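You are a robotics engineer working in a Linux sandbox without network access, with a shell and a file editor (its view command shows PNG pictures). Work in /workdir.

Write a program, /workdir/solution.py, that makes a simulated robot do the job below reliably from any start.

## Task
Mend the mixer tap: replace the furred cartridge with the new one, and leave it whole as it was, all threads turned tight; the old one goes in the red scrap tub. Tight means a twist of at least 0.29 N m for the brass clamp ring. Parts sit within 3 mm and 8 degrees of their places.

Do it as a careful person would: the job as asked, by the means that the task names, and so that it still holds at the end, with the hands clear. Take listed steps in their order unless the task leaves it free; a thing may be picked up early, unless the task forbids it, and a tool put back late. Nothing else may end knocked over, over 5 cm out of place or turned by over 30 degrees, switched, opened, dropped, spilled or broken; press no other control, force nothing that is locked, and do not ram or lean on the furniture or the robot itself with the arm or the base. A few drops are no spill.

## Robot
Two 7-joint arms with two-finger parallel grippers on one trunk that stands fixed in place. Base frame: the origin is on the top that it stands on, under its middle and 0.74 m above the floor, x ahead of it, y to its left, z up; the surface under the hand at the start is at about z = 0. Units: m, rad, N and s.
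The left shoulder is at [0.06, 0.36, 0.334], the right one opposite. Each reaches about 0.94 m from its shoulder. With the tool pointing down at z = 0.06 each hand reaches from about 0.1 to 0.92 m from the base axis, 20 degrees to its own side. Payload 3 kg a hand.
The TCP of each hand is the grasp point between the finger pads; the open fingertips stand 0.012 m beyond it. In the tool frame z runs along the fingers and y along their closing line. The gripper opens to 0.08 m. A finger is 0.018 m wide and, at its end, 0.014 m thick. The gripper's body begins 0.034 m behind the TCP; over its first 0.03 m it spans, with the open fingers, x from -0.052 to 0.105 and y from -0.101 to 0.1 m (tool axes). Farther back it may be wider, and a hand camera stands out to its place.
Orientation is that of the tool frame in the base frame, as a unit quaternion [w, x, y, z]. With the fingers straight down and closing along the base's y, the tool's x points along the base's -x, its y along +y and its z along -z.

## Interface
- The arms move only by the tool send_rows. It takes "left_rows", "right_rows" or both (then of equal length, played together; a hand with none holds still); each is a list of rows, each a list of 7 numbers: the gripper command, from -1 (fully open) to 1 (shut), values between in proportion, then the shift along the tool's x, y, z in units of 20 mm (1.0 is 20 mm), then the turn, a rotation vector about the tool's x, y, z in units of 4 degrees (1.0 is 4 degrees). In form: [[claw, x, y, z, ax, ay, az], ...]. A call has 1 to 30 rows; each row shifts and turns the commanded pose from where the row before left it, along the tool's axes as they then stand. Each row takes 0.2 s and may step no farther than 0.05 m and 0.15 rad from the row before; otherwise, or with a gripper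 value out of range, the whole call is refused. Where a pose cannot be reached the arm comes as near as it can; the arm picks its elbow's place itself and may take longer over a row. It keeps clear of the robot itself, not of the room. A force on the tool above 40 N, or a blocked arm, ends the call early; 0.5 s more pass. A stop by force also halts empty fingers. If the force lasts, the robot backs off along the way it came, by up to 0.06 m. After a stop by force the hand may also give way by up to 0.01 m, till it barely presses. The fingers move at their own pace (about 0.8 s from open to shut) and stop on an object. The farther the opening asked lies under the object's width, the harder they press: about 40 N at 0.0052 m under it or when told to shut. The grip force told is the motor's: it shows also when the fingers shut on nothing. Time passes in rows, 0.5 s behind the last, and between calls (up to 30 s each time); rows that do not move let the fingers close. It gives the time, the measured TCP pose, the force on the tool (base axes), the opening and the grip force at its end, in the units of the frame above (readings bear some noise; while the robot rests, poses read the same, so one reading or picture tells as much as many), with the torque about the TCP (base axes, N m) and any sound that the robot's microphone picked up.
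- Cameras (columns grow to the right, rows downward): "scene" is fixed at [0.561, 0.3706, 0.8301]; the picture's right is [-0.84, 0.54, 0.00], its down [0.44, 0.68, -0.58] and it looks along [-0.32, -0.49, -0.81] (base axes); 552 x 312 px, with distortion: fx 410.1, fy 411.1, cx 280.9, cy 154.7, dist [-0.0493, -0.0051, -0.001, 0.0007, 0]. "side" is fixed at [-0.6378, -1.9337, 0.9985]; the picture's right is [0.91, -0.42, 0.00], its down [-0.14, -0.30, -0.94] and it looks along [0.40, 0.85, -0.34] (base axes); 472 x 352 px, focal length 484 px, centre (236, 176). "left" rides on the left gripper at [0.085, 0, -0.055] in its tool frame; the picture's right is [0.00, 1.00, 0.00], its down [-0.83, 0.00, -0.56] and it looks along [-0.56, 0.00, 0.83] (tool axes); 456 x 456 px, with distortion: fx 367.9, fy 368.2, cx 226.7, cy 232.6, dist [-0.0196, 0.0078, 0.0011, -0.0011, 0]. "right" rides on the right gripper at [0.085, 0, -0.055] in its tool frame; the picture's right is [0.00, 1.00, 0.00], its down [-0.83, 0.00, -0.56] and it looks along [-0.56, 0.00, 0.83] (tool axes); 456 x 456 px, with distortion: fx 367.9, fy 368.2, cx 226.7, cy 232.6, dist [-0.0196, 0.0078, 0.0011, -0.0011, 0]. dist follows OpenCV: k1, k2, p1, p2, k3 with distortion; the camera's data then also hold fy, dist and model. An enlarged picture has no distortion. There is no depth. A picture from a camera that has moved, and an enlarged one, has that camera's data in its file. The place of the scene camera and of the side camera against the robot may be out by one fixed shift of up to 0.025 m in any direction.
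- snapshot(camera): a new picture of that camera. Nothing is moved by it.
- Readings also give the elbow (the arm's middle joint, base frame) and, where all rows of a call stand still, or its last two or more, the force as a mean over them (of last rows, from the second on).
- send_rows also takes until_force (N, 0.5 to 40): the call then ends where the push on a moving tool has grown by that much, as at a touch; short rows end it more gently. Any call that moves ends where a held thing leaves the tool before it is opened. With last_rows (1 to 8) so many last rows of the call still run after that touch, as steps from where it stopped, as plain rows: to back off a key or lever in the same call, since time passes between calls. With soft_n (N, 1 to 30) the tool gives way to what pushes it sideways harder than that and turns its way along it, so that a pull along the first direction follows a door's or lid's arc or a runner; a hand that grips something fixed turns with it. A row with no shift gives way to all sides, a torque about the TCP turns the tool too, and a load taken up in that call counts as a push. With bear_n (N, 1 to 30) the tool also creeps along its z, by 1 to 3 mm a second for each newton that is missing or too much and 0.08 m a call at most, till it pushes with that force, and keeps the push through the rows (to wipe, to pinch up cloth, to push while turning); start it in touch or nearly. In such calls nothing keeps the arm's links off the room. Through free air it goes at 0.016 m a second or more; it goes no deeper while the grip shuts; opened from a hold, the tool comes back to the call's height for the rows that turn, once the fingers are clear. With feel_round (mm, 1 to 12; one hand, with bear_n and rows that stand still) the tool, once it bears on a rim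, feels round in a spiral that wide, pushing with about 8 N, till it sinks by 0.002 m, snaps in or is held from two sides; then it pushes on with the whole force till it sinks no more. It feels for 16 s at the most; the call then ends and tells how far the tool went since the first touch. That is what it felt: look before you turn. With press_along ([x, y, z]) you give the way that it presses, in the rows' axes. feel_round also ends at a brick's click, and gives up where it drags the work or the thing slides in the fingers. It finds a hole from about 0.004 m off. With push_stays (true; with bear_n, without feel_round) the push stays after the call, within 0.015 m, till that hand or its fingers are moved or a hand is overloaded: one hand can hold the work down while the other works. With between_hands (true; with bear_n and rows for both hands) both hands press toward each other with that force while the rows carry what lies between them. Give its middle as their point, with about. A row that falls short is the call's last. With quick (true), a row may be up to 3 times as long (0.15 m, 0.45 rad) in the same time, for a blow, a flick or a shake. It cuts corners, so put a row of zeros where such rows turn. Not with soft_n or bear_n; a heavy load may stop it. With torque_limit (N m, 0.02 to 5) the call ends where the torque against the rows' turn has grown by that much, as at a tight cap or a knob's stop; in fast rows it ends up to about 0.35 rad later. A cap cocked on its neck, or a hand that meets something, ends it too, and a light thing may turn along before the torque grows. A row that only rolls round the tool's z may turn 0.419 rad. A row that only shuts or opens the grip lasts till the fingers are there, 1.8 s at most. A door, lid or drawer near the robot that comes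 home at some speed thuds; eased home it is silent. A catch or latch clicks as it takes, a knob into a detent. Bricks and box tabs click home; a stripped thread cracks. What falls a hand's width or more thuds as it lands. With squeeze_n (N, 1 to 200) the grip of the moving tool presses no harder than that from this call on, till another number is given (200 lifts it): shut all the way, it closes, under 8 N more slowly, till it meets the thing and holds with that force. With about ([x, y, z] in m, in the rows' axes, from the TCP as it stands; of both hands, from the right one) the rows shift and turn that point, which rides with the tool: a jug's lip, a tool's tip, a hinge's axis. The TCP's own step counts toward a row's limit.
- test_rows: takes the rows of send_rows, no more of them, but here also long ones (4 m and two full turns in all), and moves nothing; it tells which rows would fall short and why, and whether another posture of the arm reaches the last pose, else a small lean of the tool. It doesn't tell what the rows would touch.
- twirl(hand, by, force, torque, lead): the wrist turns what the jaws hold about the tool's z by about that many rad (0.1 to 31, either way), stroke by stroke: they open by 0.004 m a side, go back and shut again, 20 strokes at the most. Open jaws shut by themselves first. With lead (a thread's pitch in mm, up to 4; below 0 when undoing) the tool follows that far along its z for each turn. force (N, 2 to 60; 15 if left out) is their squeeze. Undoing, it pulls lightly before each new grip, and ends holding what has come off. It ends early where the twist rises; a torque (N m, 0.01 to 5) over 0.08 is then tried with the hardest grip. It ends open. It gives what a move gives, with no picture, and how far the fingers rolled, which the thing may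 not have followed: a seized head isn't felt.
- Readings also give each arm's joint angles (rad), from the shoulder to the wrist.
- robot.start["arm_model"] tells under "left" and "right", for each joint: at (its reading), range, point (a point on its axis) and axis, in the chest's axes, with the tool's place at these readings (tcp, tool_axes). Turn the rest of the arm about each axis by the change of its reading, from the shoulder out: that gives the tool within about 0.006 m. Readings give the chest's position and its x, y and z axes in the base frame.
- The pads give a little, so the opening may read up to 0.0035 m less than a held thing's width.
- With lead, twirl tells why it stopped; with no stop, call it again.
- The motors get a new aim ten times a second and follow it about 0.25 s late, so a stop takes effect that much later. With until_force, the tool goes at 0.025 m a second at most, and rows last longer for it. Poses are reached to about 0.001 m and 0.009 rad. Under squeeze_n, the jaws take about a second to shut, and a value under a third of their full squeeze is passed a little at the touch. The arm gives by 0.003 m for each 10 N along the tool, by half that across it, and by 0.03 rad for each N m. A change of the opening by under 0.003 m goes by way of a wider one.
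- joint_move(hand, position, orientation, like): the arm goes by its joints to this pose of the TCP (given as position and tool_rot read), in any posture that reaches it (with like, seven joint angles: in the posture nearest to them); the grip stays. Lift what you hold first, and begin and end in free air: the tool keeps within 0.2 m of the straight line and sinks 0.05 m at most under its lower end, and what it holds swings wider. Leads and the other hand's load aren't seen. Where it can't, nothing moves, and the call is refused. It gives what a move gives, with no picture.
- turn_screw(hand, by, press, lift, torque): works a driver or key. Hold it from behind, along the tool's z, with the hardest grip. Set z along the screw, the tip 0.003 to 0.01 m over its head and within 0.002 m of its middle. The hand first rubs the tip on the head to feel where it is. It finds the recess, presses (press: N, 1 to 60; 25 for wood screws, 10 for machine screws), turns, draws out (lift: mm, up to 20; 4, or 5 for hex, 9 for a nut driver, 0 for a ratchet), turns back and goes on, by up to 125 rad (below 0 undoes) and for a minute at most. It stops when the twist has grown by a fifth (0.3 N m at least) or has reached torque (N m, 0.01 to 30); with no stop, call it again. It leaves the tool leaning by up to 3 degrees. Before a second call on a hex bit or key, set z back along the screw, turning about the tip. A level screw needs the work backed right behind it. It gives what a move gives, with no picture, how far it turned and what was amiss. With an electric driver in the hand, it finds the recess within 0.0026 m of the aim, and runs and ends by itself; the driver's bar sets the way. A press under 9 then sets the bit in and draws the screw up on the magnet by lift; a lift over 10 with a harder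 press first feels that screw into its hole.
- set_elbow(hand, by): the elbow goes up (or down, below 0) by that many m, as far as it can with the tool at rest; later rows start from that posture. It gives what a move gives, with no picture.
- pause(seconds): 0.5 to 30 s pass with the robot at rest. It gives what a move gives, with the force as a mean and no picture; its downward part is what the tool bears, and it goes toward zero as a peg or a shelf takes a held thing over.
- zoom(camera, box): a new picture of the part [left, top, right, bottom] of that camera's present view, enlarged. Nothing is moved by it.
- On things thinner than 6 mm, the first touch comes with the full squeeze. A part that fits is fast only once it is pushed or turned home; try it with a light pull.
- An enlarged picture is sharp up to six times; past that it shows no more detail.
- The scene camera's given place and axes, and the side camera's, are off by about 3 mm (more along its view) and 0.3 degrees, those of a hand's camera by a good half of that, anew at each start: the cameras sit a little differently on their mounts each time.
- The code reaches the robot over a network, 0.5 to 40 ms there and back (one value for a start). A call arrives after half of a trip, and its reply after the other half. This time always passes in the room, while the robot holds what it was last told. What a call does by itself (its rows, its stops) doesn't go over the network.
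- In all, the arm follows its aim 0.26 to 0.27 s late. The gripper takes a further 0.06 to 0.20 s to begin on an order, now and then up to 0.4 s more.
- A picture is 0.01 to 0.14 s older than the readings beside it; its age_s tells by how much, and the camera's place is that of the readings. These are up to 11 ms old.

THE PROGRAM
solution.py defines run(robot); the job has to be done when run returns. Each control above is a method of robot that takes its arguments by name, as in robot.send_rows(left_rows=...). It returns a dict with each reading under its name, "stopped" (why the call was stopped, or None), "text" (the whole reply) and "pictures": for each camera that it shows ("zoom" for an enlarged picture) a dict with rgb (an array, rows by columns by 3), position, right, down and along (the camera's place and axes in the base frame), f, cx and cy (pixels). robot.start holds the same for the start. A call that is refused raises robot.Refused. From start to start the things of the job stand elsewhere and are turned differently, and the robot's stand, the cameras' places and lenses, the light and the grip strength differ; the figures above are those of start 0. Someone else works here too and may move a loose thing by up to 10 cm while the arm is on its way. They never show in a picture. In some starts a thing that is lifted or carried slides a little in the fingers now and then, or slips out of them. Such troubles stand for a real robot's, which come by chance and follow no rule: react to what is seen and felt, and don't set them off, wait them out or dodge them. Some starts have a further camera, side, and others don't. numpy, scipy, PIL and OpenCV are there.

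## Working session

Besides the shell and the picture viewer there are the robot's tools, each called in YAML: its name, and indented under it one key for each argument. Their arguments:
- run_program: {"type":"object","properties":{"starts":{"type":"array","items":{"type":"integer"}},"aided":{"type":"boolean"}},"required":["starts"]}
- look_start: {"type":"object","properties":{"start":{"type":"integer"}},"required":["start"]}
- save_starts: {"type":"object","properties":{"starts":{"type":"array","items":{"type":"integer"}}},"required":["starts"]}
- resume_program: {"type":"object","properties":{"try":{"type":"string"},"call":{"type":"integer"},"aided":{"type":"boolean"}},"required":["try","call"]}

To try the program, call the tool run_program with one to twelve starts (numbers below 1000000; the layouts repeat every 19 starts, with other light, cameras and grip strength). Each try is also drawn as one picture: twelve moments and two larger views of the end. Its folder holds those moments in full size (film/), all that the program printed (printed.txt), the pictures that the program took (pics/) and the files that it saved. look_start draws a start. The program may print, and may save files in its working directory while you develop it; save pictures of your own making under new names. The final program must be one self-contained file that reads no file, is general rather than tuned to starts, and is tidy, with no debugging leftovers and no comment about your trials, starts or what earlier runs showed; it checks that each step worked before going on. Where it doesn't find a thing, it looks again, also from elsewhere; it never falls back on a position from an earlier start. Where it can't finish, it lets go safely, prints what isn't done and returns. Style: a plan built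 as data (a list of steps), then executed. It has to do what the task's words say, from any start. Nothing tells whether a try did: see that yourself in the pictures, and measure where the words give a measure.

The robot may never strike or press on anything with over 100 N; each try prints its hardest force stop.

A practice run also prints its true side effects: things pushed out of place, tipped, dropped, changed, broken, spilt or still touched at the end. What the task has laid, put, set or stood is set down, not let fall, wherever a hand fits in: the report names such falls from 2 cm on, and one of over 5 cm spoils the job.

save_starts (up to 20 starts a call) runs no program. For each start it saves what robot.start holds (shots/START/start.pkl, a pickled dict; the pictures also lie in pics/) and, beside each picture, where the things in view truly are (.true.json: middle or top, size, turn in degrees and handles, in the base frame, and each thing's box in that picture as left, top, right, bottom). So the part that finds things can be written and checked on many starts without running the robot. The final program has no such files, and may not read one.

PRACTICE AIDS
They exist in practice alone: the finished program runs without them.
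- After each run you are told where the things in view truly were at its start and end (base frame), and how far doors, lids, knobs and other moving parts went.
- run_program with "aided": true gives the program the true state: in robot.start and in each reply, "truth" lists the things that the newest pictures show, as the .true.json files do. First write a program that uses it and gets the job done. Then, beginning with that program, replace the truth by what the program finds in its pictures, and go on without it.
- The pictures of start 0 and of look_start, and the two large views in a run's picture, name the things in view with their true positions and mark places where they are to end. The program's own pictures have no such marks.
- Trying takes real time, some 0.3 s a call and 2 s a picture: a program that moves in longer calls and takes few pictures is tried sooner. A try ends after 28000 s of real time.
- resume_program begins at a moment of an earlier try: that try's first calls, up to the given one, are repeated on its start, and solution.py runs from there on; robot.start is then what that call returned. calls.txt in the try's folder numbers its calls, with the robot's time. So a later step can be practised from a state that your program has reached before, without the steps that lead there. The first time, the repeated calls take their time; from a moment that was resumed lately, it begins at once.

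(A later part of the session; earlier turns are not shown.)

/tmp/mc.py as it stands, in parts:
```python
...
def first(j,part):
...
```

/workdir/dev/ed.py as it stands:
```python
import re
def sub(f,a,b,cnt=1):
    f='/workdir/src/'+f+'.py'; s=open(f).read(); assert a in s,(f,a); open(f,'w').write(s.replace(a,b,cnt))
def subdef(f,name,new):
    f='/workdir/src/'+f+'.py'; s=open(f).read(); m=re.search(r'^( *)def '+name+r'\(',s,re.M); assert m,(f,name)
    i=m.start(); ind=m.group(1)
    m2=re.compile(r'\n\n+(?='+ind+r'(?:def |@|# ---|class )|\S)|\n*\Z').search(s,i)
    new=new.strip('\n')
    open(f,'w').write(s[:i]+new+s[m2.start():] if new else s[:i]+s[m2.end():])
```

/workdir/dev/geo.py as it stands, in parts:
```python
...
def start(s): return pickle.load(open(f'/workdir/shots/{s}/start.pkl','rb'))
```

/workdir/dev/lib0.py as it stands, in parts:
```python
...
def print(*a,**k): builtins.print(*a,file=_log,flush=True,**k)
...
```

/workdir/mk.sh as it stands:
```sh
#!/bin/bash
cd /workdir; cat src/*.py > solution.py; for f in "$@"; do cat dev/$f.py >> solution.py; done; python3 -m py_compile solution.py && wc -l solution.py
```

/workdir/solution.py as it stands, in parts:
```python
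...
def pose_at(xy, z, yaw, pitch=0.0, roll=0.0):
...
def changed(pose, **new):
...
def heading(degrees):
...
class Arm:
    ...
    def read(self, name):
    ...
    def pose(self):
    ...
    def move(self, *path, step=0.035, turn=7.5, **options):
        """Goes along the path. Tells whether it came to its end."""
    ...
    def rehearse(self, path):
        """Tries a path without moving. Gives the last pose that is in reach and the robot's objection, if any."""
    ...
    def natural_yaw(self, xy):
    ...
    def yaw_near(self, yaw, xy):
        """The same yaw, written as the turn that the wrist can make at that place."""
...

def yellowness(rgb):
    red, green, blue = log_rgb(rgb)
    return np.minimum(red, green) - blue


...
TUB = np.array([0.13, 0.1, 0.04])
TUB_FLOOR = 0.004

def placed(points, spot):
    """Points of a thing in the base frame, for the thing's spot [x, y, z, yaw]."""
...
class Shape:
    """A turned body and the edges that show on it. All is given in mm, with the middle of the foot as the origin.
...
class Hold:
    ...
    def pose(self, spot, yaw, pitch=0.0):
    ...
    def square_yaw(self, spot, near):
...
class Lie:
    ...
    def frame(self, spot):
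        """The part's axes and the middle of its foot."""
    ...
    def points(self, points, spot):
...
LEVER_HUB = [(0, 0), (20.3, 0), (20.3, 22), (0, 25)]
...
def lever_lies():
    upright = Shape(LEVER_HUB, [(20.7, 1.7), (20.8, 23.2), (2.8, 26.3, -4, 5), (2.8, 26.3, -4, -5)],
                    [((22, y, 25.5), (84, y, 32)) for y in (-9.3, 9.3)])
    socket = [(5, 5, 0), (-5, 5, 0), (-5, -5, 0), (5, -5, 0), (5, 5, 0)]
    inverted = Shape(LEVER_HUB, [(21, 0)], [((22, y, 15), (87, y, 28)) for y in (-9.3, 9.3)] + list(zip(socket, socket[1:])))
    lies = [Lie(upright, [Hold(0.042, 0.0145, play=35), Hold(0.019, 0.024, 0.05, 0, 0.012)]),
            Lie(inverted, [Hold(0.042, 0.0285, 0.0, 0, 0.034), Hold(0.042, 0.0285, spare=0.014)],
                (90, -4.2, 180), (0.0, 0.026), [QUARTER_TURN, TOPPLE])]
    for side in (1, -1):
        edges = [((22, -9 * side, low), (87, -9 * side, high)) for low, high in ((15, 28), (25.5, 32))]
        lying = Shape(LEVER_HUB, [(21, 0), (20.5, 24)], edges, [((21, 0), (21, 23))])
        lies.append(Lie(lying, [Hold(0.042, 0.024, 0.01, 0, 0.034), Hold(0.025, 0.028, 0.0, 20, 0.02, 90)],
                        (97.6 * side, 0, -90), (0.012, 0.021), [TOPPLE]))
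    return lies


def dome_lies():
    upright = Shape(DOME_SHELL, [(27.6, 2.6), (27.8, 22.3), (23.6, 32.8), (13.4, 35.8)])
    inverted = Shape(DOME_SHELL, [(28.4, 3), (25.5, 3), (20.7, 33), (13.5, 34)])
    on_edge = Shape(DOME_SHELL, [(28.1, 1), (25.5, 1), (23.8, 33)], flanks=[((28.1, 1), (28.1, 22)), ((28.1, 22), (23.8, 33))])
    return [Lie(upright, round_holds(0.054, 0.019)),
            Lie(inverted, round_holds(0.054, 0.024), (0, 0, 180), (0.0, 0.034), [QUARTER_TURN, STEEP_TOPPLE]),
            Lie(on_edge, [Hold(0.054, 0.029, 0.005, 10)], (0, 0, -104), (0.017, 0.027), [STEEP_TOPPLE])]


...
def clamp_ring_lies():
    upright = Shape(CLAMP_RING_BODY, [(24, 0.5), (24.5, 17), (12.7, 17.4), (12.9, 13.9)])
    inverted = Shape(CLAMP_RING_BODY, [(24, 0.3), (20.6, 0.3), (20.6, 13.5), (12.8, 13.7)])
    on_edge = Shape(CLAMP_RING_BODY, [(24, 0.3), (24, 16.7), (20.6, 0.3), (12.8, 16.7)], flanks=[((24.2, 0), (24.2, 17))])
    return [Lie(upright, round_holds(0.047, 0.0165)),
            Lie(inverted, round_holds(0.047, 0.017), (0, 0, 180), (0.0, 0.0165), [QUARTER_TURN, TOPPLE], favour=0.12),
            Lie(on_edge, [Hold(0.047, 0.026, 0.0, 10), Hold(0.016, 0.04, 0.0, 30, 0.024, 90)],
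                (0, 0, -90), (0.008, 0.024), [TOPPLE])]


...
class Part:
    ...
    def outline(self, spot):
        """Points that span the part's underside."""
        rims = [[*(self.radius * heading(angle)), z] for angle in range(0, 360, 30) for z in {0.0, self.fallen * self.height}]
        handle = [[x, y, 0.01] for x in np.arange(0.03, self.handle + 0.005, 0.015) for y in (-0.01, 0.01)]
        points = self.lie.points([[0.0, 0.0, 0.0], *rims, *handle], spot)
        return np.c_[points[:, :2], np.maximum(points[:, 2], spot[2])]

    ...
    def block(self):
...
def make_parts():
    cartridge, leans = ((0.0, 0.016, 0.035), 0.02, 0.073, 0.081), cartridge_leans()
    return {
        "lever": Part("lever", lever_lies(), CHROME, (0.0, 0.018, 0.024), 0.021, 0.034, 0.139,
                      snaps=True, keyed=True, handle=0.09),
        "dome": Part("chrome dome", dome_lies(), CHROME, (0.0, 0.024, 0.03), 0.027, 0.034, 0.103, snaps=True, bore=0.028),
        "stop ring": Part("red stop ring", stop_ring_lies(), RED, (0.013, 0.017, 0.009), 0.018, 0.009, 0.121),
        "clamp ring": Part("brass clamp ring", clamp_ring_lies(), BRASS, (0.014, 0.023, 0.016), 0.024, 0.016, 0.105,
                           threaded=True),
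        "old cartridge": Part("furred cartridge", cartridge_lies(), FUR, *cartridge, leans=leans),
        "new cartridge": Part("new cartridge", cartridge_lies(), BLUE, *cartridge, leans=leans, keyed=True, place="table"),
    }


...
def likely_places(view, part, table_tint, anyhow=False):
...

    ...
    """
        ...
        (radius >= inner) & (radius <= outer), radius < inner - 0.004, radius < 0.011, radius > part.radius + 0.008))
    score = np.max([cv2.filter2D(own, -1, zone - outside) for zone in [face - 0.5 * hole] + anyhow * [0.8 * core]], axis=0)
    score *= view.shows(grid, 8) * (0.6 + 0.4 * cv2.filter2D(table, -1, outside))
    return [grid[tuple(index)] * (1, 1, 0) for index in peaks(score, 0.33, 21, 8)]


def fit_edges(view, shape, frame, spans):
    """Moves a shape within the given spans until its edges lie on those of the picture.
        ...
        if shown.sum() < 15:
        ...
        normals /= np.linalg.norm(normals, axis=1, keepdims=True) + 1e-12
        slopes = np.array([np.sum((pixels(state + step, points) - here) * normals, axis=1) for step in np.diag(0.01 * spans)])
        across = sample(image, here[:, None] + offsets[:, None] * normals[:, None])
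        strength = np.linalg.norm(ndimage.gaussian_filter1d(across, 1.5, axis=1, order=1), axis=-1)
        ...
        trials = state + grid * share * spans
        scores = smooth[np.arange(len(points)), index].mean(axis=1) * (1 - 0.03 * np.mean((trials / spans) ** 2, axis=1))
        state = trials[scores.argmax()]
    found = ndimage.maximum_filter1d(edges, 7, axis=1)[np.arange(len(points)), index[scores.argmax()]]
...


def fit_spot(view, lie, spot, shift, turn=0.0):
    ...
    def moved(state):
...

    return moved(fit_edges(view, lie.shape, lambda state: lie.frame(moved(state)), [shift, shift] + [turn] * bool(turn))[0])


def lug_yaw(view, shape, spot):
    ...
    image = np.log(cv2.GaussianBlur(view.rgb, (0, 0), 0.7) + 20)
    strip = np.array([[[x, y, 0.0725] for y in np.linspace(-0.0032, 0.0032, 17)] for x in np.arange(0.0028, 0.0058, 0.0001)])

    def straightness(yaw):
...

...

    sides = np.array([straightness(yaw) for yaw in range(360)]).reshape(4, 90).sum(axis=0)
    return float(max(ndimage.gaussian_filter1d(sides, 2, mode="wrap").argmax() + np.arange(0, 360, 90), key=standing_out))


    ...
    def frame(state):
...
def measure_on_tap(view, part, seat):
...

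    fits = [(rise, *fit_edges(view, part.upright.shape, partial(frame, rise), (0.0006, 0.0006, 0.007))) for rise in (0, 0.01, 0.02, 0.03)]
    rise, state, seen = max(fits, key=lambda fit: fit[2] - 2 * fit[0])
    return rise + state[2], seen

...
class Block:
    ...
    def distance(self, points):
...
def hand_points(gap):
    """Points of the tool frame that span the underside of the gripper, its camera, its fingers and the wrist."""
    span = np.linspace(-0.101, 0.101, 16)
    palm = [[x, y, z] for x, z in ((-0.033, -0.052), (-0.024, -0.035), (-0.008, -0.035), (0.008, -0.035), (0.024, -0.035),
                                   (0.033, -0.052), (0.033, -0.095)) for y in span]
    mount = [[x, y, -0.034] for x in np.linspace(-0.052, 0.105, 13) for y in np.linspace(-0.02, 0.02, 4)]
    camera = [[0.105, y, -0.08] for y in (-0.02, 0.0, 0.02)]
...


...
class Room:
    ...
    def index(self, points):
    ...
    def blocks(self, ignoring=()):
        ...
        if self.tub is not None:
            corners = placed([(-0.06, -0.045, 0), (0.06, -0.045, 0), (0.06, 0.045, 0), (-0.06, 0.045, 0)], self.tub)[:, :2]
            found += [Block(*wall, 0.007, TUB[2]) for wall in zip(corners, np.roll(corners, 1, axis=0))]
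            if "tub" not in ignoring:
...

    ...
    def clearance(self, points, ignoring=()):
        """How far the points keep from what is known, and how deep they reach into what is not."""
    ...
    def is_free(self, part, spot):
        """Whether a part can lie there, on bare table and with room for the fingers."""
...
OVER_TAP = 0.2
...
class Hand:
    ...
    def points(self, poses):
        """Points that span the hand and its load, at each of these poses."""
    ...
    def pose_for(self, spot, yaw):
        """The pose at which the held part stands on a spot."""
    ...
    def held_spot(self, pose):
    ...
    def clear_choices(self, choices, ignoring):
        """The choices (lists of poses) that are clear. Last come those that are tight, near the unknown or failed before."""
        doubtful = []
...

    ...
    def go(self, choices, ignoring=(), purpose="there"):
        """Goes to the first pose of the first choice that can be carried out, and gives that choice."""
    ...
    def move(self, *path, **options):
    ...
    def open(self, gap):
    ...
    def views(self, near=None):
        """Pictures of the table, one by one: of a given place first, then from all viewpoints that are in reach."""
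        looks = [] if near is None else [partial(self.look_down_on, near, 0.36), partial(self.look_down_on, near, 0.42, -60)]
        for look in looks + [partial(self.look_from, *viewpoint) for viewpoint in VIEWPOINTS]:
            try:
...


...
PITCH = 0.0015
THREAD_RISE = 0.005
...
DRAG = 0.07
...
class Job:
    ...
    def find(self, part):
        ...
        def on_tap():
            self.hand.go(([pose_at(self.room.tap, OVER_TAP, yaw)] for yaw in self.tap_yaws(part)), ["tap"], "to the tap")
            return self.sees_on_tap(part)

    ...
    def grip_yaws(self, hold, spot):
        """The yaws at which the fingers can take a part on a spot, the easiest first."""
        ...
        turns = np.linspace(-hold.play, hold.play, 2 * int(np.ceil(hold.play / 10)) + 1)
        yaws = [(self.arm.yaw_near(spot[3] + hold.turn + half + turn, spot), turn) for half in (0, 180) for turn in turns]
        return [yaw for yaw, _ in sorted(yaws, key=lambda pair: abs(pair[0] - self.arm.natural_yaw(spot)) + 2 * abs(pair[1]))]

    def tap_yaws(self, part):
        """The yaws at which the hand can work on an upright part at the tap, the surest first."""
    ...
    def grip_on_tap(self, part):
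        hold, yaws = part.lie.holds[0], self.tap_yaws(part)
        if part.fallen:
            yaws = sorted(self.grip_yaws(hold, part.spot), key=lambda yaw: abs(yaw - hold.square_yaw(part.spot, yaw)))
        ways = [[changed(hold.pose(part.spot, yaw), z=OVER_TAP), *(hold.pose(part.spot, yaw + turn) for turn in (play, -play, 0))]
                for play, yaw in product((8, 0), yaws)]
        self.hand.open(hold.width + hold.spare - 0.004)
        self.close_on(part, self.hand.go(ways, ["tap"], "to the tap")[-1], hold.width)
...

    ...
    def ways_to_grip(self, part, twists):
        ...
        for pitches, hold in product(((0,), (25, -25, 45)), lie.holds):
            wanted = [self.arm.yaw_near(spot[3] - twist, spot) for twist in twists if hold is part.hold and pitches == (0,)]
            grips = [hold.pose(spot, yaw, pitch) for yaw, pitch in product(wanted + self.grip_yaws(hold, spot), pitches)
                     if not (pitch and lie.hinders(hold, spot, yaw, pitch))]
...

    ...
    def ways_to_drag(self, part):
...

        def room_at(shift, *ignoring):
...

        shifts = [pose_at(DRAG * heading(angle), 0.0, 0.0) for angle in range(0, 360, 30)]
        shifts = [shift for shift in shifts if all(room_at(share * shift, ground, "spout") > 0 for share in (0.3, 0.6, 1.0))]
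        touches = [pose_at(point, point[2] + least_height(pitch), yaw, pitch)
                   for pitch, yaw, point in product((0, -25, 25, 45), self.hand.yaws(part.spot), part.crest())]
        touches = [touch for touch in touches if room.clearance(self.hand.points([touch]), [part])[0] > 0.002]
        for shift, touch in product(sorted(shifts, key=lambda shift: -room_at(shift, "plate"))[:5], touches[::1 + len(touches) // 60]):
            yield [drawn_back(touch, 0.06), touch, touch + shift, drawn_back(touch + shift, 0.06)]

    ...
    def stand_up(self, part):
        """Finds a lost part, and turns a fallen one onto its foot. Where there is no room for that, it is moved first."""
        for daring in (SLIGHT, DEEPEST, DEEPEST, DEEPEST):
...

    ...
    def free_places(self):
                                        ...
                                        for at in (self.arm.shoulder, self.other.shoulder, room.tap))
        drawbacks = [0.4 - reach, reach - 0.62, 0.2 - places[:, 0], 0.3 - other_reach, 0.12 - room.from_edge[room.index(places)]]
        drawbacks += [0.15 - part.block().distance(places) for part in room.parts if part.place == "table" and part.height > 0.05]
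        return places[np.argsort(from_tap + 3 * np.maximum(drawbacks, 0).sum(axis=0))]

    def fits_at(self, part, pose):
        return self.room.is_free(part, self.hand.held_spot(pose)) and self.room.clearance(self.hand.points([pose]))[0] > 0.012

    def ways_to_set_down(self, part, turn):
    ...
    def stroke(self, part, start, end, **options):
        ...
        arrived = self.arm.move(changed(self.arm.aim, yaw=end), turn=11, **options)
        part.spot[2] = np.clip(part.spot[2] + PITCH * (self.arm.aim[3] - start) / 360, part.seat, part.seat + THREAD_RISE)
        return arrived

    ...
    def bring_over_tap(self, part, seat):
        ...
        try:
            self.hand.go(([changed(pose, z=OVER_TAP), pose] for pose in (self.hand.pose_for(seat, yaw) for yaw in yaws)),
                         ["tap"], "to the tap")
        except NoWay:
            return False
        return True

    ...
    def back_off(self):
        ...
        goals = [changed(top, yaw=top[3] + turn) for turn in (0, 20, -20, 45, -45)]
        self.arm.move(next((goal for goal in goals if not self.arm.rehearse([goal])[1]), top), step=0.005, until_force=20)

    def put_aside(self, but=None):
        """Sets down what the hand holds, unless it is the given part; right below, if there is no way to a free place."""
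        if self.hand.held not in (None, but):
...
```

```bash
cd /workdir; cat > /tmp/e5.py <<'EOF'
exec(open('dev/ed.py').read())
subdef('20_view','yellowness','')
f='40_parts'
sub(f,'''    inverted = Shape(LEVER_HUB, [(21, 0)], [((22, y, 15)''','''    inverted = Shape(LEVER_HUB, [(21, 0)],
                     [((22, y, 15)''')
sub(f,'''(23.8, 33)], flanks=[''','''(23.8, 33)],
                    flanks=[''')
sub(f,'''(12.8, 16.7)], flanks=[''','''(12.8, 16.7)],
                    flanks=[''')
sub(f,'''        rims = [[*(self.radius * heading(angle)), z] for angle in range(0, 360, 30) for z in {0.0, self.fallen * self.height}]
''','''        levels = (0.0, self.height) if self.fallen else (0.0,)
        rims = [[*(self.radius * heading(angle)), z] for angle in range(0, 360, 30) for z in levels]
''')
sub(f,'''0.034, 0.103, snaps=True''','''0.034, 0.103,
                     snaps=True''')
sub(f,'''BLUE, *cartridge, leans=leans, keyed''','''BLUE, *cartridge, leans=leans,
                              keyed''')
sub(f,'''    score = np.max([cv2.filter2D(own, -1, zone - outside) for zone in [face - 0.5 * hole] + anyhow * [0.8 * core]], axis=0)
''','''    zones = [face - 0.5 * hole] + anyhow * [0.8 * core]
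    score = np.max([cv2.filter2D(own, -1, zone - outside) for zone in zones], axis=0)
''')
sub(f,'''* normals, axis=1) for step in''','''* normals, axis=1)
                           for step in''')
sub(f,'''        scores = smooth[np.arange(len(points)), index].mean(axis=1) * (1 - 0.03 * np.mean((trials / spans) ** 2, axis=1))
''','''        nearness = 1 - 0.03 * np.mean((trials / spans) ** 2, axis=1)
        scores = smooth[np.arange(len(points)), index].mean(axis=1) * nearness
''')
sub(f,'''    return moved(fit_edges(view, lie.shape, lambda state: lie.frame(moved(state)), [shift, shift] + [turn] * bool(turn))[0])
''','''    spans = [shift, shift] + [turn] * bool(turn)
    return moved(fit_edges(view, lie.shape, lambda state: lie.frame(moved(state)), spans)[0])
''')
sub(f,'''0.0032, 17)] for x in''','''0.0032, 17)]
                      for x in''')
sub(f,'''    return float(max(ndimage.gaussian_filter1d(sides, 2, mode="wrap").argmax() + np.arange(0, 360, 90), key=standing_out))
''','''    square = ndimage.gaussian_filter1d(sides, 2, mode="wrap").argmax()
    return float(max(square + np.arange(0, 360, 90), key=standing_out))
''')
sub(f,'''(0.0006, 0.0006, 0.007))) for rise in''','''(0.0006, 0.0006, 0.007)))
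            for rise in''')
f='50_room'
sub(f,'''    span = np.linspace(-0.101, 0.101, 16)
    palm = [[x, y, z] for x, z in ((-0.033, -0.052), (-0.024, -0.035), (-0.008, -0.035), (0.008, -0.035), (0.024, -0.035),
                                   (0.033, -0.052), (0.033, -0.095)) for y in span]
''','''    section = [(-0.033, -0.052), *((x, -0.035) for x in np.linspace(-0.024, 0.024, 4)), (0.033, -0.052), (0.033, -0.095)]
    palm = [[x, y, z] for x, z in section for y in np.linspace(-0.101, 0.101, 16)]
''')
sub(f,'''    section = [(-0.033, -0.052), *((x, -0.035) for x in np.linspace(-0.024, 0.024, 4)), (0.033, -0.052), (0.033, -0.095)]
''','''    section = [(x, -0.035) for x in np.linspace(-0.024, 0.024, 4)]
    section += [(-0.033, -0.052), (0.033, -0.052), (0.033, -0.095)]
''')
sub(f,'''            corners = placed([(-0.06, -0.045, 0), (0.06, -0.045, 0), (0.06, 0.045, 0), (-0.06, 0.045, 0)], self.tub)[:, :2]
''','''            corners = placed(TUB_CORNERS, self.tub)[:, :2]
''')
sub('30_tap','''TUB_FLOOR = 0.004''','''TUB_CORNERS = np.array([[-0.06, -0.045, 0.0], [0.06, -0.045, 0.0], [0.06, 0.045, 0.0], [-0.06, 0.045, 0.0]])
TUB_FLOOR = 0.004''')
f='60_hand'
sub(f,'''"""The choices (lists of poses) that are clear. Last come those that are tight, near the unknown or failed before."""''',
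 '''"""The choices (lists of poses) that are clear; last, those that are tight, near the unknown or have failed."""''')
sub(f,'''        looks = [] if near is None else [partial(self.look_down_on, near, 0.36), partial(self.look_down_on, near, 0.42, -60)]
''','''        looks = [partial(self.look_down_on, near, *how) for how in ((0.36, 0), (0.42, -60)) if near is not None]
''')
f='70_job'
sub(f,'''            self.hand.go(([pose_at(self.room.tap, OVER_TAP, yaw)] for yaw in self.tap_yaws(part)), ["tap"], "to the tap")
''','''            ways = [[pose_at(self.room.tap, OVER_TAP, yaw)] for yaw in self.tap_yaws(part)]
            self.hand.go(ways, ["tap"], "to the tap")
''')
sub(f,'''        yaws = [(self.arm.yaw_near(spot[3] + hold.turn + half + turn, spot), turn) for half in (0, 180) for turn in turns]
        return [yaw for yaw, _ in sorted(yaws, key=lambda pair: abs(pair[0] - self.arm.natural_yaw(spot)) + 2 * abs(pair[1]))]
''','''        square, natural = spot[3] + hold.turn, self.arm.natural_yaw(spot)
        yaws = [(self.arm.yaw_near(square + half + turn, spot), turn) for half in (0, 180) for turn in turns]
        return [yaw for yaw, _ in sorted(yaws, key=lambda pair: abs(pair[0] - natural) + 2 * abs(pair[1]))]
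''')
sub(f,'''        hold, yaws = part.lie.holds[0], self.tap_yaws(part)
        if part.fallen:
            yaws = sorted(self.grip_yaws(hold, part.spot), key=lambda yaw: abs(yaw - hold.square_yaw(part.spot, yaw)))
        ways = [[changed(hold.pose(part.spot, yaw), z=OVER_TAP), *(hold.pose(part.spot, yaw + turn) for turn in (play, -play, 0))]
                for play, yaw in product((8, 0), yaws)]
''','''        """Grips a part on the tap; if that can be, at a yaw that leaves the wrist some play."""
        hold, spot, yaws = part.lie.holds[0], part.spot, self.tap_yaws(part)
        if part.fallen:
            yaws = sorted(self.grip_yaws(hold, spot), key=lambda yaw: abs(yaw - hold.square_yaw(spot, yaw)))
        ways = [[hold.pose(spot, yaw + turn) for turn in (play, -play, 0)] for play, yaw in product((8, 0), yaws)]
        ways = [[changed(way[-1], z=OVER_TAP), *way] for way in ways]
''')
sub(f,'''            wanted = [self.arm.yaw_near(spot[3] - twist, spot) for twist in twists if hold is part.hold and pitches == (0,)]
''','''            proper = hold is part.hold and pitches == (0,)
            wanted = [self.arm.yaw_near(spot[3] - twist, spot) for twist in twists if proper]
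''')
sub(f,'''        shifts = [pose_at(DRAG * heading(angle), 0.0, 0.0) for angle in range(0, 360, 30)]
        shifts = [shift for shift in shifts if all(room_at(share * shift, ground, "spout") > 0 for share in (0.3, 0.6, 1.0))]
''','''        def is_open(shift):
            return all(room_at(share * shift, ground, "spout") > 0 for share in (0.3, 0.6, 1.0))

        shifts = filter(is_open, (pose_at(DRAG * heading(angle), 0.0, 0.0) for angle in range(0, 360, 30)))
        shifts = sorted(shifts, key=lambda shift: -room_at(shift, "plate"))
''')
sub(f,'''product(sorted(shifts, key=lambda shift: -room_at(shift, "plate"))[:5], touches''','''product(shifts[:5], touches''')
sub(f,'''"""Finds a lost part, and turns a fallen one onto its foot. Where there is no room for that, it is moved first."""''',
 '''"""Finds a lost part, and turns a fallen one onto its foot; elsewhere, if there is no room where it lies."""''')
sub(f,'''        drawbacks = [0.4 - reach, reach - 0.62, 0.2 - places[:, 0], 0.3 - other_reach, 0.12 - room.from_edge[room.index(places)]]
        drawbacks += [0.15 - part.block().distance(places) for part in room.parts if part.place == "table" and part.height > 0.05]
''','''        tall = [part.block() for part in room.parts if part.place == "table" and part.height > 0.05]
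        drawbacks = [0.4 - reach, reach - 0.62, 0.2 - places[:, 0], 0.3 - other_reach,
                     0.12 - room.from_edge[room.index(places)], *(0.15 - block.distance(places) for block in tall)]
''')
sub(f,'''        return self.room.is_free(part, self.hand.held_spot(pose)) and self.room.clearance(self.hand.points([pose]))[0] > 0.012
''','''        return (self.room.is_free(part, self.hand.held_spot(pose))
                and self.room.clearance(self.hand.points([pose]))[0] > 0.012)
''')
sub(f,'''        part.spot[2] = np.clip(part.spot[2] + PITCH * (self.arm.aim[3] - start) / 360, part.seat, part.seat + THREAD_RISE)
''','''        rise = PITCH * (self.arm.aim[3] - start) / 360
        part.spot[2] = np.clip(part.spot[2] + rise, part.seat, part.seat + THREAD_RISE)
''')
sub(f,'''        try:
            self.hand.go(([changed(pose, z=OVER_TAP), pose] for pose in (self.hand.pose_for(seat, yaw) for yaw in yaws)),
                         ["tap"], "to the tap")
''','''        poses = [self.hand.pose_for(seat, yaw) for yaw in yaws]
        try:
            self.hand.go(([changed(pose, z=OVER_TAP), pose] for pose in poses), ["tap"], "to the tap")
''')
sub(f,'''        self.arm.move(next((goal for goal in goals if not self.arm.rehearse([goal])[1]), top), step=0.005, until_force=20)
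''','''        goal = next((goal for goal in goals if not self.arm.rehearse([goal])[1]), top)
        self.arm.move(goal, step=0.005, until_force=20)
''')
sub(f,'''"""Sets down what the hand holds, unless it is the given part; right below, if there is no way to a free place."""''',
 '''"""Sets down what the hand holds, unless it is the given part; right below, if no free place is in reach."""''')
import glob
for p in sorted(glob.glob('src/*.py')):
    s=open(p).read().strip('\n')+'\n'
    open(p,'w').write(s if 'head' in p else '\n\n'+s)
EOF
python3 /tmp/e5.py; ./mk.sh; awk 'length>120{print FILENAME":"FNR": "$0}' src/*.py; python3 dev/unused.py; python3 - <<'EOF'
import re
s=open('/workdir/solution.py').read()
print([s[:m.start()].count('\n') for m in re.finditer(r'\n{4,}',s)], [s[:m.start()].count('\n') for m in re.finditer(r' +\n',s)])
print([l for l in s.splitlines() if '#' in l and not l.strip().startswith('# ---')])
EOF
cp -r src src_041
```

```text
2122 solution.py
unused ['run', '_', '__post_init__', '__init__']
[] []
['    width: float                    # between the fingers', '    height: float                   # of the TCP', "    ahead: float = 0.0              # how far the TCP is from the part's spot", '    play: float = 90.0              # how far the fingers may be turned from square', '    spare: float = 0.024            # how much wider they are opened', "    turn: float = 0.0               # the hand's yaw less the spot's, when the fingers are square", '    holds: list                     # the proper one first, then those for tight places', '    angles: tuple = (0, 0, 0)       # how the part is turned: about its own axis, then about x, then about y', '    middle: tuple = (0.0, 0.0)      # how far along its axis the middle is, and how high over the table',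 "    tips: tuple = ()                # the hand's pitch before and after each of the turns that stand it up", '    favour: float = 0.0             # what its fit to a picture counts more than those of the other lies', '    lies: list          # the ways in which it can lie, upright first', "    colour: tuple       # its tint against the table's", '    face: tuple         # the inner radius, outer radius and height of what is seen from above', '    seat: float         # the height of its foot in the tap', '    bore: float = 0.0   # the width of the hole in its top', '    leans: tuple = ()   # the ways in which it can rest askew on the tap', '    misses: int = 0     # how often it has been looked for in vain', 'SLIGHT, DEEPEST = 0.02, 0.09        # intrusions into the room that is kept round unknown things', '        self.daring = DEEPEST   # how deep it may reach into the room that is kept round unknown things']
```

run_program:
  starts: [59,60,61,62,63,64,65,66,67,68,69,70]
  aided: false

```text
start 59: the program ran to its end; ended at 592 s after 459 calls; force stops 0; side effects: none; picture: runs/041_start59/film.png
truly, at the start (base frame, m): new cartridge middle [0.136, -0.012, 0.036], turned -124.0 degrees; chrome dome middle [0.01, -0.15, 0.12], turned 90.0 degrees; mixer lever middle [0.044, -0.15, 0.155], turned 90.0 degrees; red scrap tub top [0.295, 0.01, 0.004], turned -84.0 degrees
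truly, at the end (base frame, m): new cartridge middle [0.011, -0.15, 0.117], turned 90.0 degrees; chrome dome middle [0.01, -0.15, 0.12], turned 87.0 degrees; mixer lever middle [0.044, -0.15, 0.155], turned 90.0 degrees; furred cartridge middle [0.296, 0.01, 0.04], turned 130.0 degrees; red scrap tub top [0.295, 0.01, 0.004], turned -84.0 degrees; leaflet middle [-0.231, -0.23, 0.133], turned 76.0 degrees; red scrap tub middle [0.295, 0.01, 0.02], turned 96.0 degrees
move the other arm out of the way
find the tap, the tub and the new cartridge
take off the lever
take off the chrome dome
take off the red stop ring
unscrew the brass clamp ring
put the furred cartridge in the scrap tub
look at the new cartridge
fit the new cartridge
set the brass clamp ring on its thread
tighten the brass clamp ring
  tightened to 0.40 N m
fit the red stop ring
fit the chrome dome
fit the lever
take the hand away
The tap is mended.

start 60: the program ran to its end; ended at 597 s after 488 calls; force stops 0; side effects: none; picture: runs/041_start60/film.png
truly, at the start (base frame, m): new cartridge middle [0.389, -0.231, 0.036], turned -69.0 degrees; chrome dome middle [0.34, 0.0, 0.12], turned -90.0 degrees; mixer lever middle [0.306, 0.0, 0.155], turned -90.0 degrees; red scrap tub top [0.055, -0.16, 0.004], turned 96.0 degrees; leaflet middle [0.579, 0.107, 0.133], turned -102.0 degrees
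truly, at the end (base frame, m): new cartridge middle [0.338, 0.0, 0.117], turned -90.0 degrees; chrome dome middle [0.34, 0.0, 0.12], turned -89.0 degrees; mixer lever middle [0.307, 0.0, 0.155], turned -90.0 degrees; furred cartridge middle [0.055, -0.16, 0.04], turned -128.0 degrees; red scrap tub top [0.055, -0.16, 0.004], turned 96.0 degrees; leaflet middle [0.579, 0.107, 0.133], turned -102.0 degrees; red scrap tub middle [0.055, -0.16, 0.02], turned -84.0 degrees
move the other arm out of the way
find the tap, the tub and the new cartridge
take off the lever
take off the chrome dome
take off the red stop ring
unscrew the brass clamp ring
put the furred cartridge in the scrap tub
look at the new cartridge
fit the new cartridge
set the brass clamp ring on its thread
tighten the brass clamp ring
  tightened to 0.38 N m
fit the red stop ring
fit the chrome dome
fit the lever
take the hand away
The tap is mended.

start 61: the program ran to its end; ended at 747 s after 656 calls; force stops 0; side effects: none; picture: runs/041_start61/film.png
truly, at the start (base frame, m): new cartridge middle [0.123, -0.122, 0.036], turned 133.0 degrees; chrome dome middle [0.01, -0.2, 0.12], turned 90.0 degrees; mixer lever middle [0.044, -0.2, 0.155], turned 90.0 degrees; red scrap tub top [0.295, -0.04, 0.004], turned -84.0 degrees
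truly, at the end (base frame, m): new cartridge middle [0.011, -0.2, 0.117], turned 90.0 degrees; chrome dome middle [0.01, -0.2, 0.12], turned 88.0 degrees; mixer lever middle [0.043, -0.2, 0.155], turned 89.0 degrees; furred cartridge middle [0.297, -0.043, 0.04], turned 95.0 degrees; red scrap tub top [0.295, -0.04, 0.004], turned -84.0 degrees; leaflet middle [-0.238, -0.164, 0.133], turned 90.0 degrees; red scrap tub middle [0.295, -0.04, 0.02], turned 96.0 degrees
move the other arm out of the way
find the tap, the tub and the new cartridge
take off the lever
take off the chrome dome
take off the red stop ring
unscrew the brass clamp ring
put the furred cartridge in the scrap tub
look at the new cartridge
fit the new cartridge
  the new cartridge has to be taken anew
set the brass clamp ring on its thread
tighten the brass clamp ring
  tightened to 0.42 N m
fit the red stop ring
fit the chrome dome
fit the lever
  the fingers did not get round the lever
take the hand away
The tap is mended.

start 62: the program ran to its end; ended at 425 s after 365 calls; force stops 0; side effects: none; picture: runs/041_start62/film.png
truly, at the start (base frame, m): new cartridge middle [0.241, -0.013, 0.036], turned -158.0 degrees; chrome dome middle [0.34, 0.1, 0.12], turned -90.0 degrees; mixer lever middle [0.306, 0.1, 0.155], turned -90.0 degrees; red scrap tub top [0.239, -0.173, 0.004], turned -169.0 degrees; leaflet middle [0.523, 0.119, 0.133], turned -89.0 degrees
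truly, at the end (base frame, m): new cartridge middle [0.339, 0.1, 0.117], turned -90.0 degrees; brass clamp ring middle [0.239, -0.175, 0.036], turned -83.0 degrees; chrome dome middle [0.379, -0.18, 0.017], turned -116.0 degrees; mixer lever middle [0.405, 0.455, 0.017], turned -85.0 degrees; furred cartridge middle [0.239, -0.174, 0.04], turned -131.0 degrees; red scrap tub top [0.239, -0.173, 0.004], turned -169.0 degrees; little body lotion bottle middle [0.36, -1.12, 0.036], turned -90.0 degrees
move the other arm out of the way
find the tap, the tub and the new cartridge
take off the lever
take off the chrome dome
take off the red stop ring
unscrew the brass clamp ring
  the brass clamp ring has slid in the fingers
put the furred cartridge in the scrap tub
  the fingers did not find the furred cartridge
look at the new cartridge
fit the new cartridge
set the brass clamp ring on its thread
  no way to the brass clamp ring
  no way to the brass clamp ring
  no way to the brass clamp ring
Not done: set the brass clamp ring on its thread; tighten the brass clamp ring; fit the red stop ring; fit the chrome dome; fit the lever; take the hand away

start 63: the program ran to its end; ended at 715 s after 670 calls; force stops 0; side effects: none; picture: runs/041_start63/film.png
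truly, at the start (base frame, m): new cartridge middle [0.162, 0.054, 0.036], turned 84.0 degrees; chrome dome middle [0.06, -0.2, 0.12], turned 90.0 degrees; mixer lever middle [0.094, -0.2, 0.155], turned 90.0 degrees; red scrap tub top [0.345, -0.04, 0.004], turned -84.0 degrees; red scrap tub middle [0.345, -0.04, 0.02], turned 96.0 degrees
truly, at the end (base frame, m): new cartridge middle [0.061, -0.2, 0.117], turned 90.0 degrees; chrome dome middle [0.06, -0.2, 0.12], turned 90.0 degrees; mixer lever middle [0.094, -0.2, 0.155], turned 90.0 degrees; furred cartridge middle [0.345, -0.039, 0.04], turned 112.0 degrees; red scrap tub top [0.345, -0.04, 0.004], turned -84.0 degrees; leaflet middle [-0.204, -0.277, 0.133], turned 84.0 degrees; red scrap tub middle [0.345, -0.04, 0.02], turned 96.0 degrees
move the other arm out of the way
find the tap, the tub and the new cartridge
take off the lever
take off the chrome dome
take off the red stop ring
unscrew the brass clamp ring
put the furred cartridge in the scrap tub
look at the new cartridge
fit the new cartridge
set the brass clamp ring on its thread
tighten the brass clamp ring
  tightened to 0.42 N m
fit the red stop ring
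fit the chrome dome
fit the lever
take the hand away
The tap is mended.

start 64: the program ran to its end; ended at 661 s after 562 calls; force stops 0; side effects: none; picture: runs/041_start64/film.png
truly, at the start (base frame, m): new cartridge middle [0.209, -0.041, 0.036], turned 81.0 degrees; chrome dome middle [0.34, 0.0, 0.12], turned -90.0 degrees; mixer lever middle [0.306, 0.0, 0.155], turned -90.0 degrees; red scrap tub top [0.055, -0.16, 0.004], turned 96.0 degrees; leaflet middle [0.54, -0.044, 0.133], turned -107.0 degrees
truly, at the end (base frame, m): new cartridge middle [0.339, 0.001, 0.117], turned -89.0 degrees; chrome dome middle [0.34, 0.0, 0.12], turned -89.0 degrees; mixer lever middle [0.307, 0.0, 0.155], turned -89.0 degrees; furred cartridge middle [0.056, -0.161, 0.04], turned -129.0 degrees; red scrap tub top [0.055, -0.16, 0.004], turned 96.0 degrees; leaflet middle [0.54, -0.044, 0.133], turned -107.0 degrees; red scrap tub middle [0.055, -0.16, 0.02], turned -84.0 degrees
move the other arm out of the way
find the tap, the tub and the new cartridge
take off the lever
take off the chrome dome
take off the red stop ring
unscrew the brass clamp ring
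put the furred cartridge in the scrap tub
look at the new cartridge
fit the new cartridge
  the new cartridge has to be taken anew
set the brass clamp ring on its thread
tighten the brass clamp ring
  tightened to 0.47 N m
fit the red stop ring
fit the chrome dome
fit the lever
take the hand away
The tap is mended.

start 65: the program ran to its end; ended at 610 s after 502 calls; force stops 0; side effects: none; picture: runs/041_start65/film.png
truly, at the start (base frame, m): new cartridge middle [0.123, -0.042, 0.036], turned -95.0 degrees; chrome dome middle [0.01, -0.15, 0.12], turned 90.0 degrees; mixer lever middle [0.044, -0.15, 0.155], turned 90.0 degrees; red scrap tub top [0.295, 0.01, 0.004], turned -84.0 degrees
truly, at the end (base frame, m): new cartridge middle [0.011, -0.15, 0.117], turned 89.0 degrees; chrome dome middle [0.01, -0.15, 0.12], turned 91.0 degrees; mixer lever middle [0.043, -0.151, 0.155], turned 88.0 degrees; furred cartridge middle [0.296, 0.011, 0.04], turned 130.0 degrees; red scrap tub top [0.295, 0.01, 0.004], turned -84.0 degrees; leaflet middle [-0.262, -0.186, 0.133], turned 93.0 degrees; red scrap tub middle [0.295, 0.01, 0.02], turned 96.0 degrees
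move the other arm out of the way
find the tap, the tub and the new cartridge
take off the lever
take off the chrome dome
take off the red stop ring
unscrew the brass clamp ring
put the furred cartridge in the scrap tub
look at the new cartridge
fit the new cartridge
set the brass clamp ring on its thread
tighten the brass clamp ring
  tightened to 0.41 N m
fit the red stop ring
fit the chrome dome
fit the lever
take the hand away
The tap is mended.

start 66: the program ran to its end; ended at 387 s after 304 calls; force stops 0; side effects: none; picture: runs/041_start66/film.png
truly, at the start (base frame, m): new cartridge middle [0.371, -0.243, 0.036], turned 151.0 degrees; chrome dome middle [0.34, 0.0, 0.12], turned -90.0 degrees; mixer lever middle [0.306, 0.0, 0.155], turned -90.0 degrees; red scrap tub top [0.055, -0.16, 0.004], turned 96.0 degrees; leaflet middle [0.602, 0.012, 0.133], turned -83.0 degrees
truly, at the end (base frame, m): new cartridge middle [0.339, 0.0, 0.117], turned -90.0 degrees; red stop ring middle [0.26, -0.14, 0.005], turned -116.0 degrees; brass clamp ring middle [0.52, 0.259, 0.008], turned -22.0 degrees; chrome dome middle [0.2, -0.079, 0.017], turned -120.0 degrees; mixer lever middle [0.375, 0.181, 0.017], turned -130.0 degrees; red scrap tub top [0.055, -0.16, 0.004], turned 96.0 degrees; leaflet middle [0.602, 0.012, 0.133], turned -83.0 degrees; little shampoo bottle middle [0.435, 0.58, 0.036], turned -100.0 degrees
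move the other arm out of the way
find the tap, the tub and the new cartridge
take off the lever
take off the chrome dome
take off the red stop ring
unscrew the brass clamp ring
put the furred cartridge in the scrap tub
look at the new cartridge
fit the new cartridge
set the brass clamp ring on its thread
  the fingers did not find the brass clamp ring
  no way to the brass clamp ring
  no way to the brass clamp ring
  no way to the brass clamp ring
Not done: set the brass clamp ring on its thread; tighten the brass clamp ring; fit the red stop ring; fit the chrome dome; fit the lever; take the hand away

start 67: the program ran to its end; ended at 699 s after 649 calls; force stops 0; side effects: none; picture: runs/041_start67/film.png
truly, at the start (base frame, m): new cartridge middle [0.253, -0.255, 0.036], turned -142.0 degrees; chrome dome middle [0.34, 0.0, 0.12], turned -90.0 degrees; mixer lever middle [0.306, 0.0, 0.155], turned -90.0 degrees; red scrap tub top [0.055, -0.16, 0.004], turned 96.0 degrees; leaflet middle [0.53, -0.093, 0.133], turned -89.0 degrees
truly, at the end (base frame, m): new cartridge middle [0.338, -0.001, 0.117], turned -90.0 degrees; chrome dome middle [0.34, 0.0, 0.12], turned -90.0 degrees; mixer lever middle [0.307, 0.0, 0.155], turned -90.0 degrees; furred cartridge middle [0.055, -0.161, 0.04], turned -129.0 degrees; red scrap tub top [0.055, -0.16, 0.004], turned 96.0 degrees; leaflet middle [0.53, -0.093, 0.133], turned -89.0 degrees; red scrap tub middle [0.055, -0.16, 0.02], turned -84.0 degrees
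move the other arm out of the way
find the tap, the tub and the new cartridge
take off the lever
take off the chrome dome
take off the red stop ring
unscrew the brass clamp ring
put the furred cartridge in the scrap tub
look at the new cartridge
fit the new cartridge
set the brass clamp ring on its thread
tighten the brass clamp ring
  tightened to 0.48 N m
fit the red stop ring
fit the chrome dome
fit the lever
take the hand away
The tap is mended.

start 68: the program ran to its end; ended at 708 s after 744 calls; force stops 0; side effects: none; picture: runs/041_start68/film.png
truly, at the start (base frame, m): new cartridge middle [0.113, 0.078, 0.036], turned -152.0 degrees; chrome dome middle [0.01, -0.15, 0.12], turned 90.0 degrees; mixer lever middle [0.044, -0.15, 0.155], turned 90.0 degrees; red scrap tub top [0.295, 0.01, 0.004], turned -84.0 degrees
truly, at the end (base frame, m): new cartridge middle [0.012, -0.15, 0.117], turned 90.0 degrees; chrome dome middle [0.01, -0.15, 0.12], turned 89.0 degrees; mixer lever middle [0.043, -0.151, 0.155], turned 89.0 degrees; furred cartridge middle [0.296, 0.011, 0.04], turned 129.0 degrees; red scrap tub top [0.295, 0.01, 0.004], turned -84.0 degrees; leaflet middle [-0.2, -0.142, 0.133], turned 78.0 degrees; red scrap tub middle [0.295, 0.01, 0.02], turned 96.0 degrees
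move the other arm out of the way
find the tap, the tub and the new cartridge
take off the lever
take off the chrome dome
take off the red stop ring
unscrew the brass clamp ring
put the furred cartridge in the scrap tub
look at the new cartridge
fit the new cartridge
  the fingers did not get round the new cartridge
  the fingers did not get round the new cartridge
  the fingers did not get round the new cartridge
set the brass clamp ring on its thread
tighten the brass clamp ring
  tightened to 0.40 N m
fit the red stop ring
fit the chrome dome
fit the lever
take the hand away
The tap is mended.

start 69: the program ran to its end; ended at 688 s after 629 calls; force stops 0; side effects: none; picture: runs/041_start69/film.png
truly, at the start (base frame, m): new cartridge middle [0.22, -0.116, 0.036], turned -130.0 degrees; chrome dome middle [0.34, 0.0, 0.12], turned -90.0 degrees; mixer lever middle [0.306, 0.0, 0.155], turned -90.0 degrees; red scrap tub top [0.055, -0.16, 0.004], turned 96.0 degrees; leaflet middle [0.589, 0.084, 0.133], turned -104.0 degrees
truly, at the end (base frame, m): new cartridge middle [0.339, -0.001, 0.117], turned -90.0 degrees; chrome dome middle [0.34, 0.0, 0.12], turned -90.0 degrees; mixer lever middle [0.307, 0.0, 0.155], turned -89.0 degrees; red scrap tub top [0.055, -0.16, 0.004], turned 96.0 degrees; leaflet middle [0.589, 0.084, 0.133], turned -104.0 degrees; red scrap tub middle [0.055, -0.16, 0.02], turned -84.0 degrees
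move the other arm out of the way
find the tap, the tub and the new cartridge
take off the lever
take off the chrome dome
take off the red stop ring
unscrew the brass clamp ring
put the furred cartridge in the scrap tub
look at the new cartridge
fit the new cartridge
set the brass clamp ring on its thread
tighten the brass clamp ring
  tightened to 0.40 N m
fit the red stop ring
fit the chrome dome
fit the lever
take the hand away
The tap is mended.

start 70: the program ran to its end; ended at 756 s after 662 calls; force stops 0; side effects: none; picture: runs/041_start70/film.png
truly, at the start (base frame, m): new cartridge middle [0.225, -0.09, 0.036], turned -7.0 degrees; chrome dome middle [0.34, 0.0, 0.12], turned -90.0 degrees; mixer lever middle [0.306, 0.0, 0.155], turned -90.0 degrees; red scrap tub top [0.055, -0.16, 0.004], turned 96.0 degrees; leaflet middle [0.622, -0.052, 0.133], turned -95.0 degrees
truly, at the end (base frame, m): new cartridge middle [0.338, -0.001, 0.117], turned -91.0 degrees; chrome dome middle [0.34, 0.0, 0.12], turned -90.0 degrees; mixer lever middle [0.306, 0.0, 0.155], turned -90.0 degrees; furred cartridge middle [0.055, -0.16, 0.04], turned -128.0 degrees; red scrap tub top [0.055, -0.16, 0.004], turned 96.0 degrees; leaflet middle [0.622, -0.052, 0.133], turned -95.0 degrees; red scrap tub middle [0.055, -0.16, 0.02], turned -84.0 degrees
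move the other arm out of the way
find the tap, the tub and the new cartridge
take off the lever
take off the chrome dome
take off the red stop ring
unscrew the brass clamp ring
put the furred cartridge in the scrap tub
look at the new cartridge
fit the new cartridge
set the brass clamp ring on its thread
tighten the brass clamp ring
  tightened to 0.37 N m
fit the red stop ring
fit the chrome dome
fit the lever
take the hand away
The tap is mended.
```

```bash
cd /workdir; ls runs/041_start66 runs/041_start66/pics | head -30; ls runs/041_start66/pics | wc -l; tail -75 runs/041_start66/calls.txt | cut -c1-200
```

```text
runs/041_start66:
calls.txt
film
film.png
pics
printed.txt
solution.py

runs/041_start66/pics:
000_left.json
000_left.png
000_right.json
000_right.png
000_scene.json
000_scene.png
000_side.json
000_side.png
005_left.json
005_left.png
006_zoom.json
006_zoom.png
009_left.json
009_left.png
010_zoom.json
010_zoom.png
014_left.json
014_left.png
015_zoom.json
015_zoom.png
020_left.json
78
230 282.3 s send_rows
231 283.1 s send_rows
232 285.2 s send_rows
233 285.9 s send_rows
234 286.7 s send_rows
235 288.3 s send_rows
236 289.5 s send_rows
237 290.6 s send_rows
238 290.6 s test_rows
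239 295.0 s send_rows
240 295.9 s send_rows
241 295.9 s snapshot
242 296.9 s send_rows
243 303.4 s send_rows
244 305.6 s send_rows
245 307.5 s send_rows
246 308.9 s send_rows
247 310.0 s send_rows
248 311.4 s send_rows
249 312.3 s send_rows
250 312.3 s snapshot
251 312.3 s zoom
252 313.6 s send_rows
253 313.7 s test_rows
254 317.4 s send_rows
255 318.9 s send_rows
256 319.9 s send_rows
257 319.9 s snapshot
258 319.9 s zoom
259 321.6 s send_rows
260 322.3 s send_rows
261 323.6 s send_rows
262 324.4 s send_rows
263 325.7 s send_rows
264 327.0 s send_rows
265 327.1 s test_rows
266 333.6 s send_rows
267 335.5 s send_rows
268 335.6 s test_rows
269 340.9 s send_rows
270 341.8 s send_rows
271 341.8 s snapshot
272 341.9 s zoom
273 343.1 s send_rows
274 344.1 s send_rows
275 345.1 s send_rows
276 346.1 s send_rows
277 347.3 s send_rows
278 348.5 s send_rows
279 349.6 s send_rows
280 350.7 s send_rows
281 353.7 s send_rows
282 355.9 s send_rows
283 357.2 s send_rows
284 358.2 s send_rows
285 359.2 s send_rows
286 360.2 s send_rows
287 361.4 s send_rows
288 362.7 s send_rows
289 363.9 s send_rows
290 365.0 s send_rows
291 368.1 s send_rows
292 370.3 s send_rows
293 371.6 s send_rows
294 372.6 s send_rows
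295 373.6 s send_rows
296 374.6 s send_rows
297 375.8 s send_rows
298 377.1 s send_rows
299 378.1 s send_rows
300 379.2 s send_rows
301 382.1 s send_rows
302 384.8 s send_rows
303 386.1 s send_rows
304 386.9 s send_rows
```

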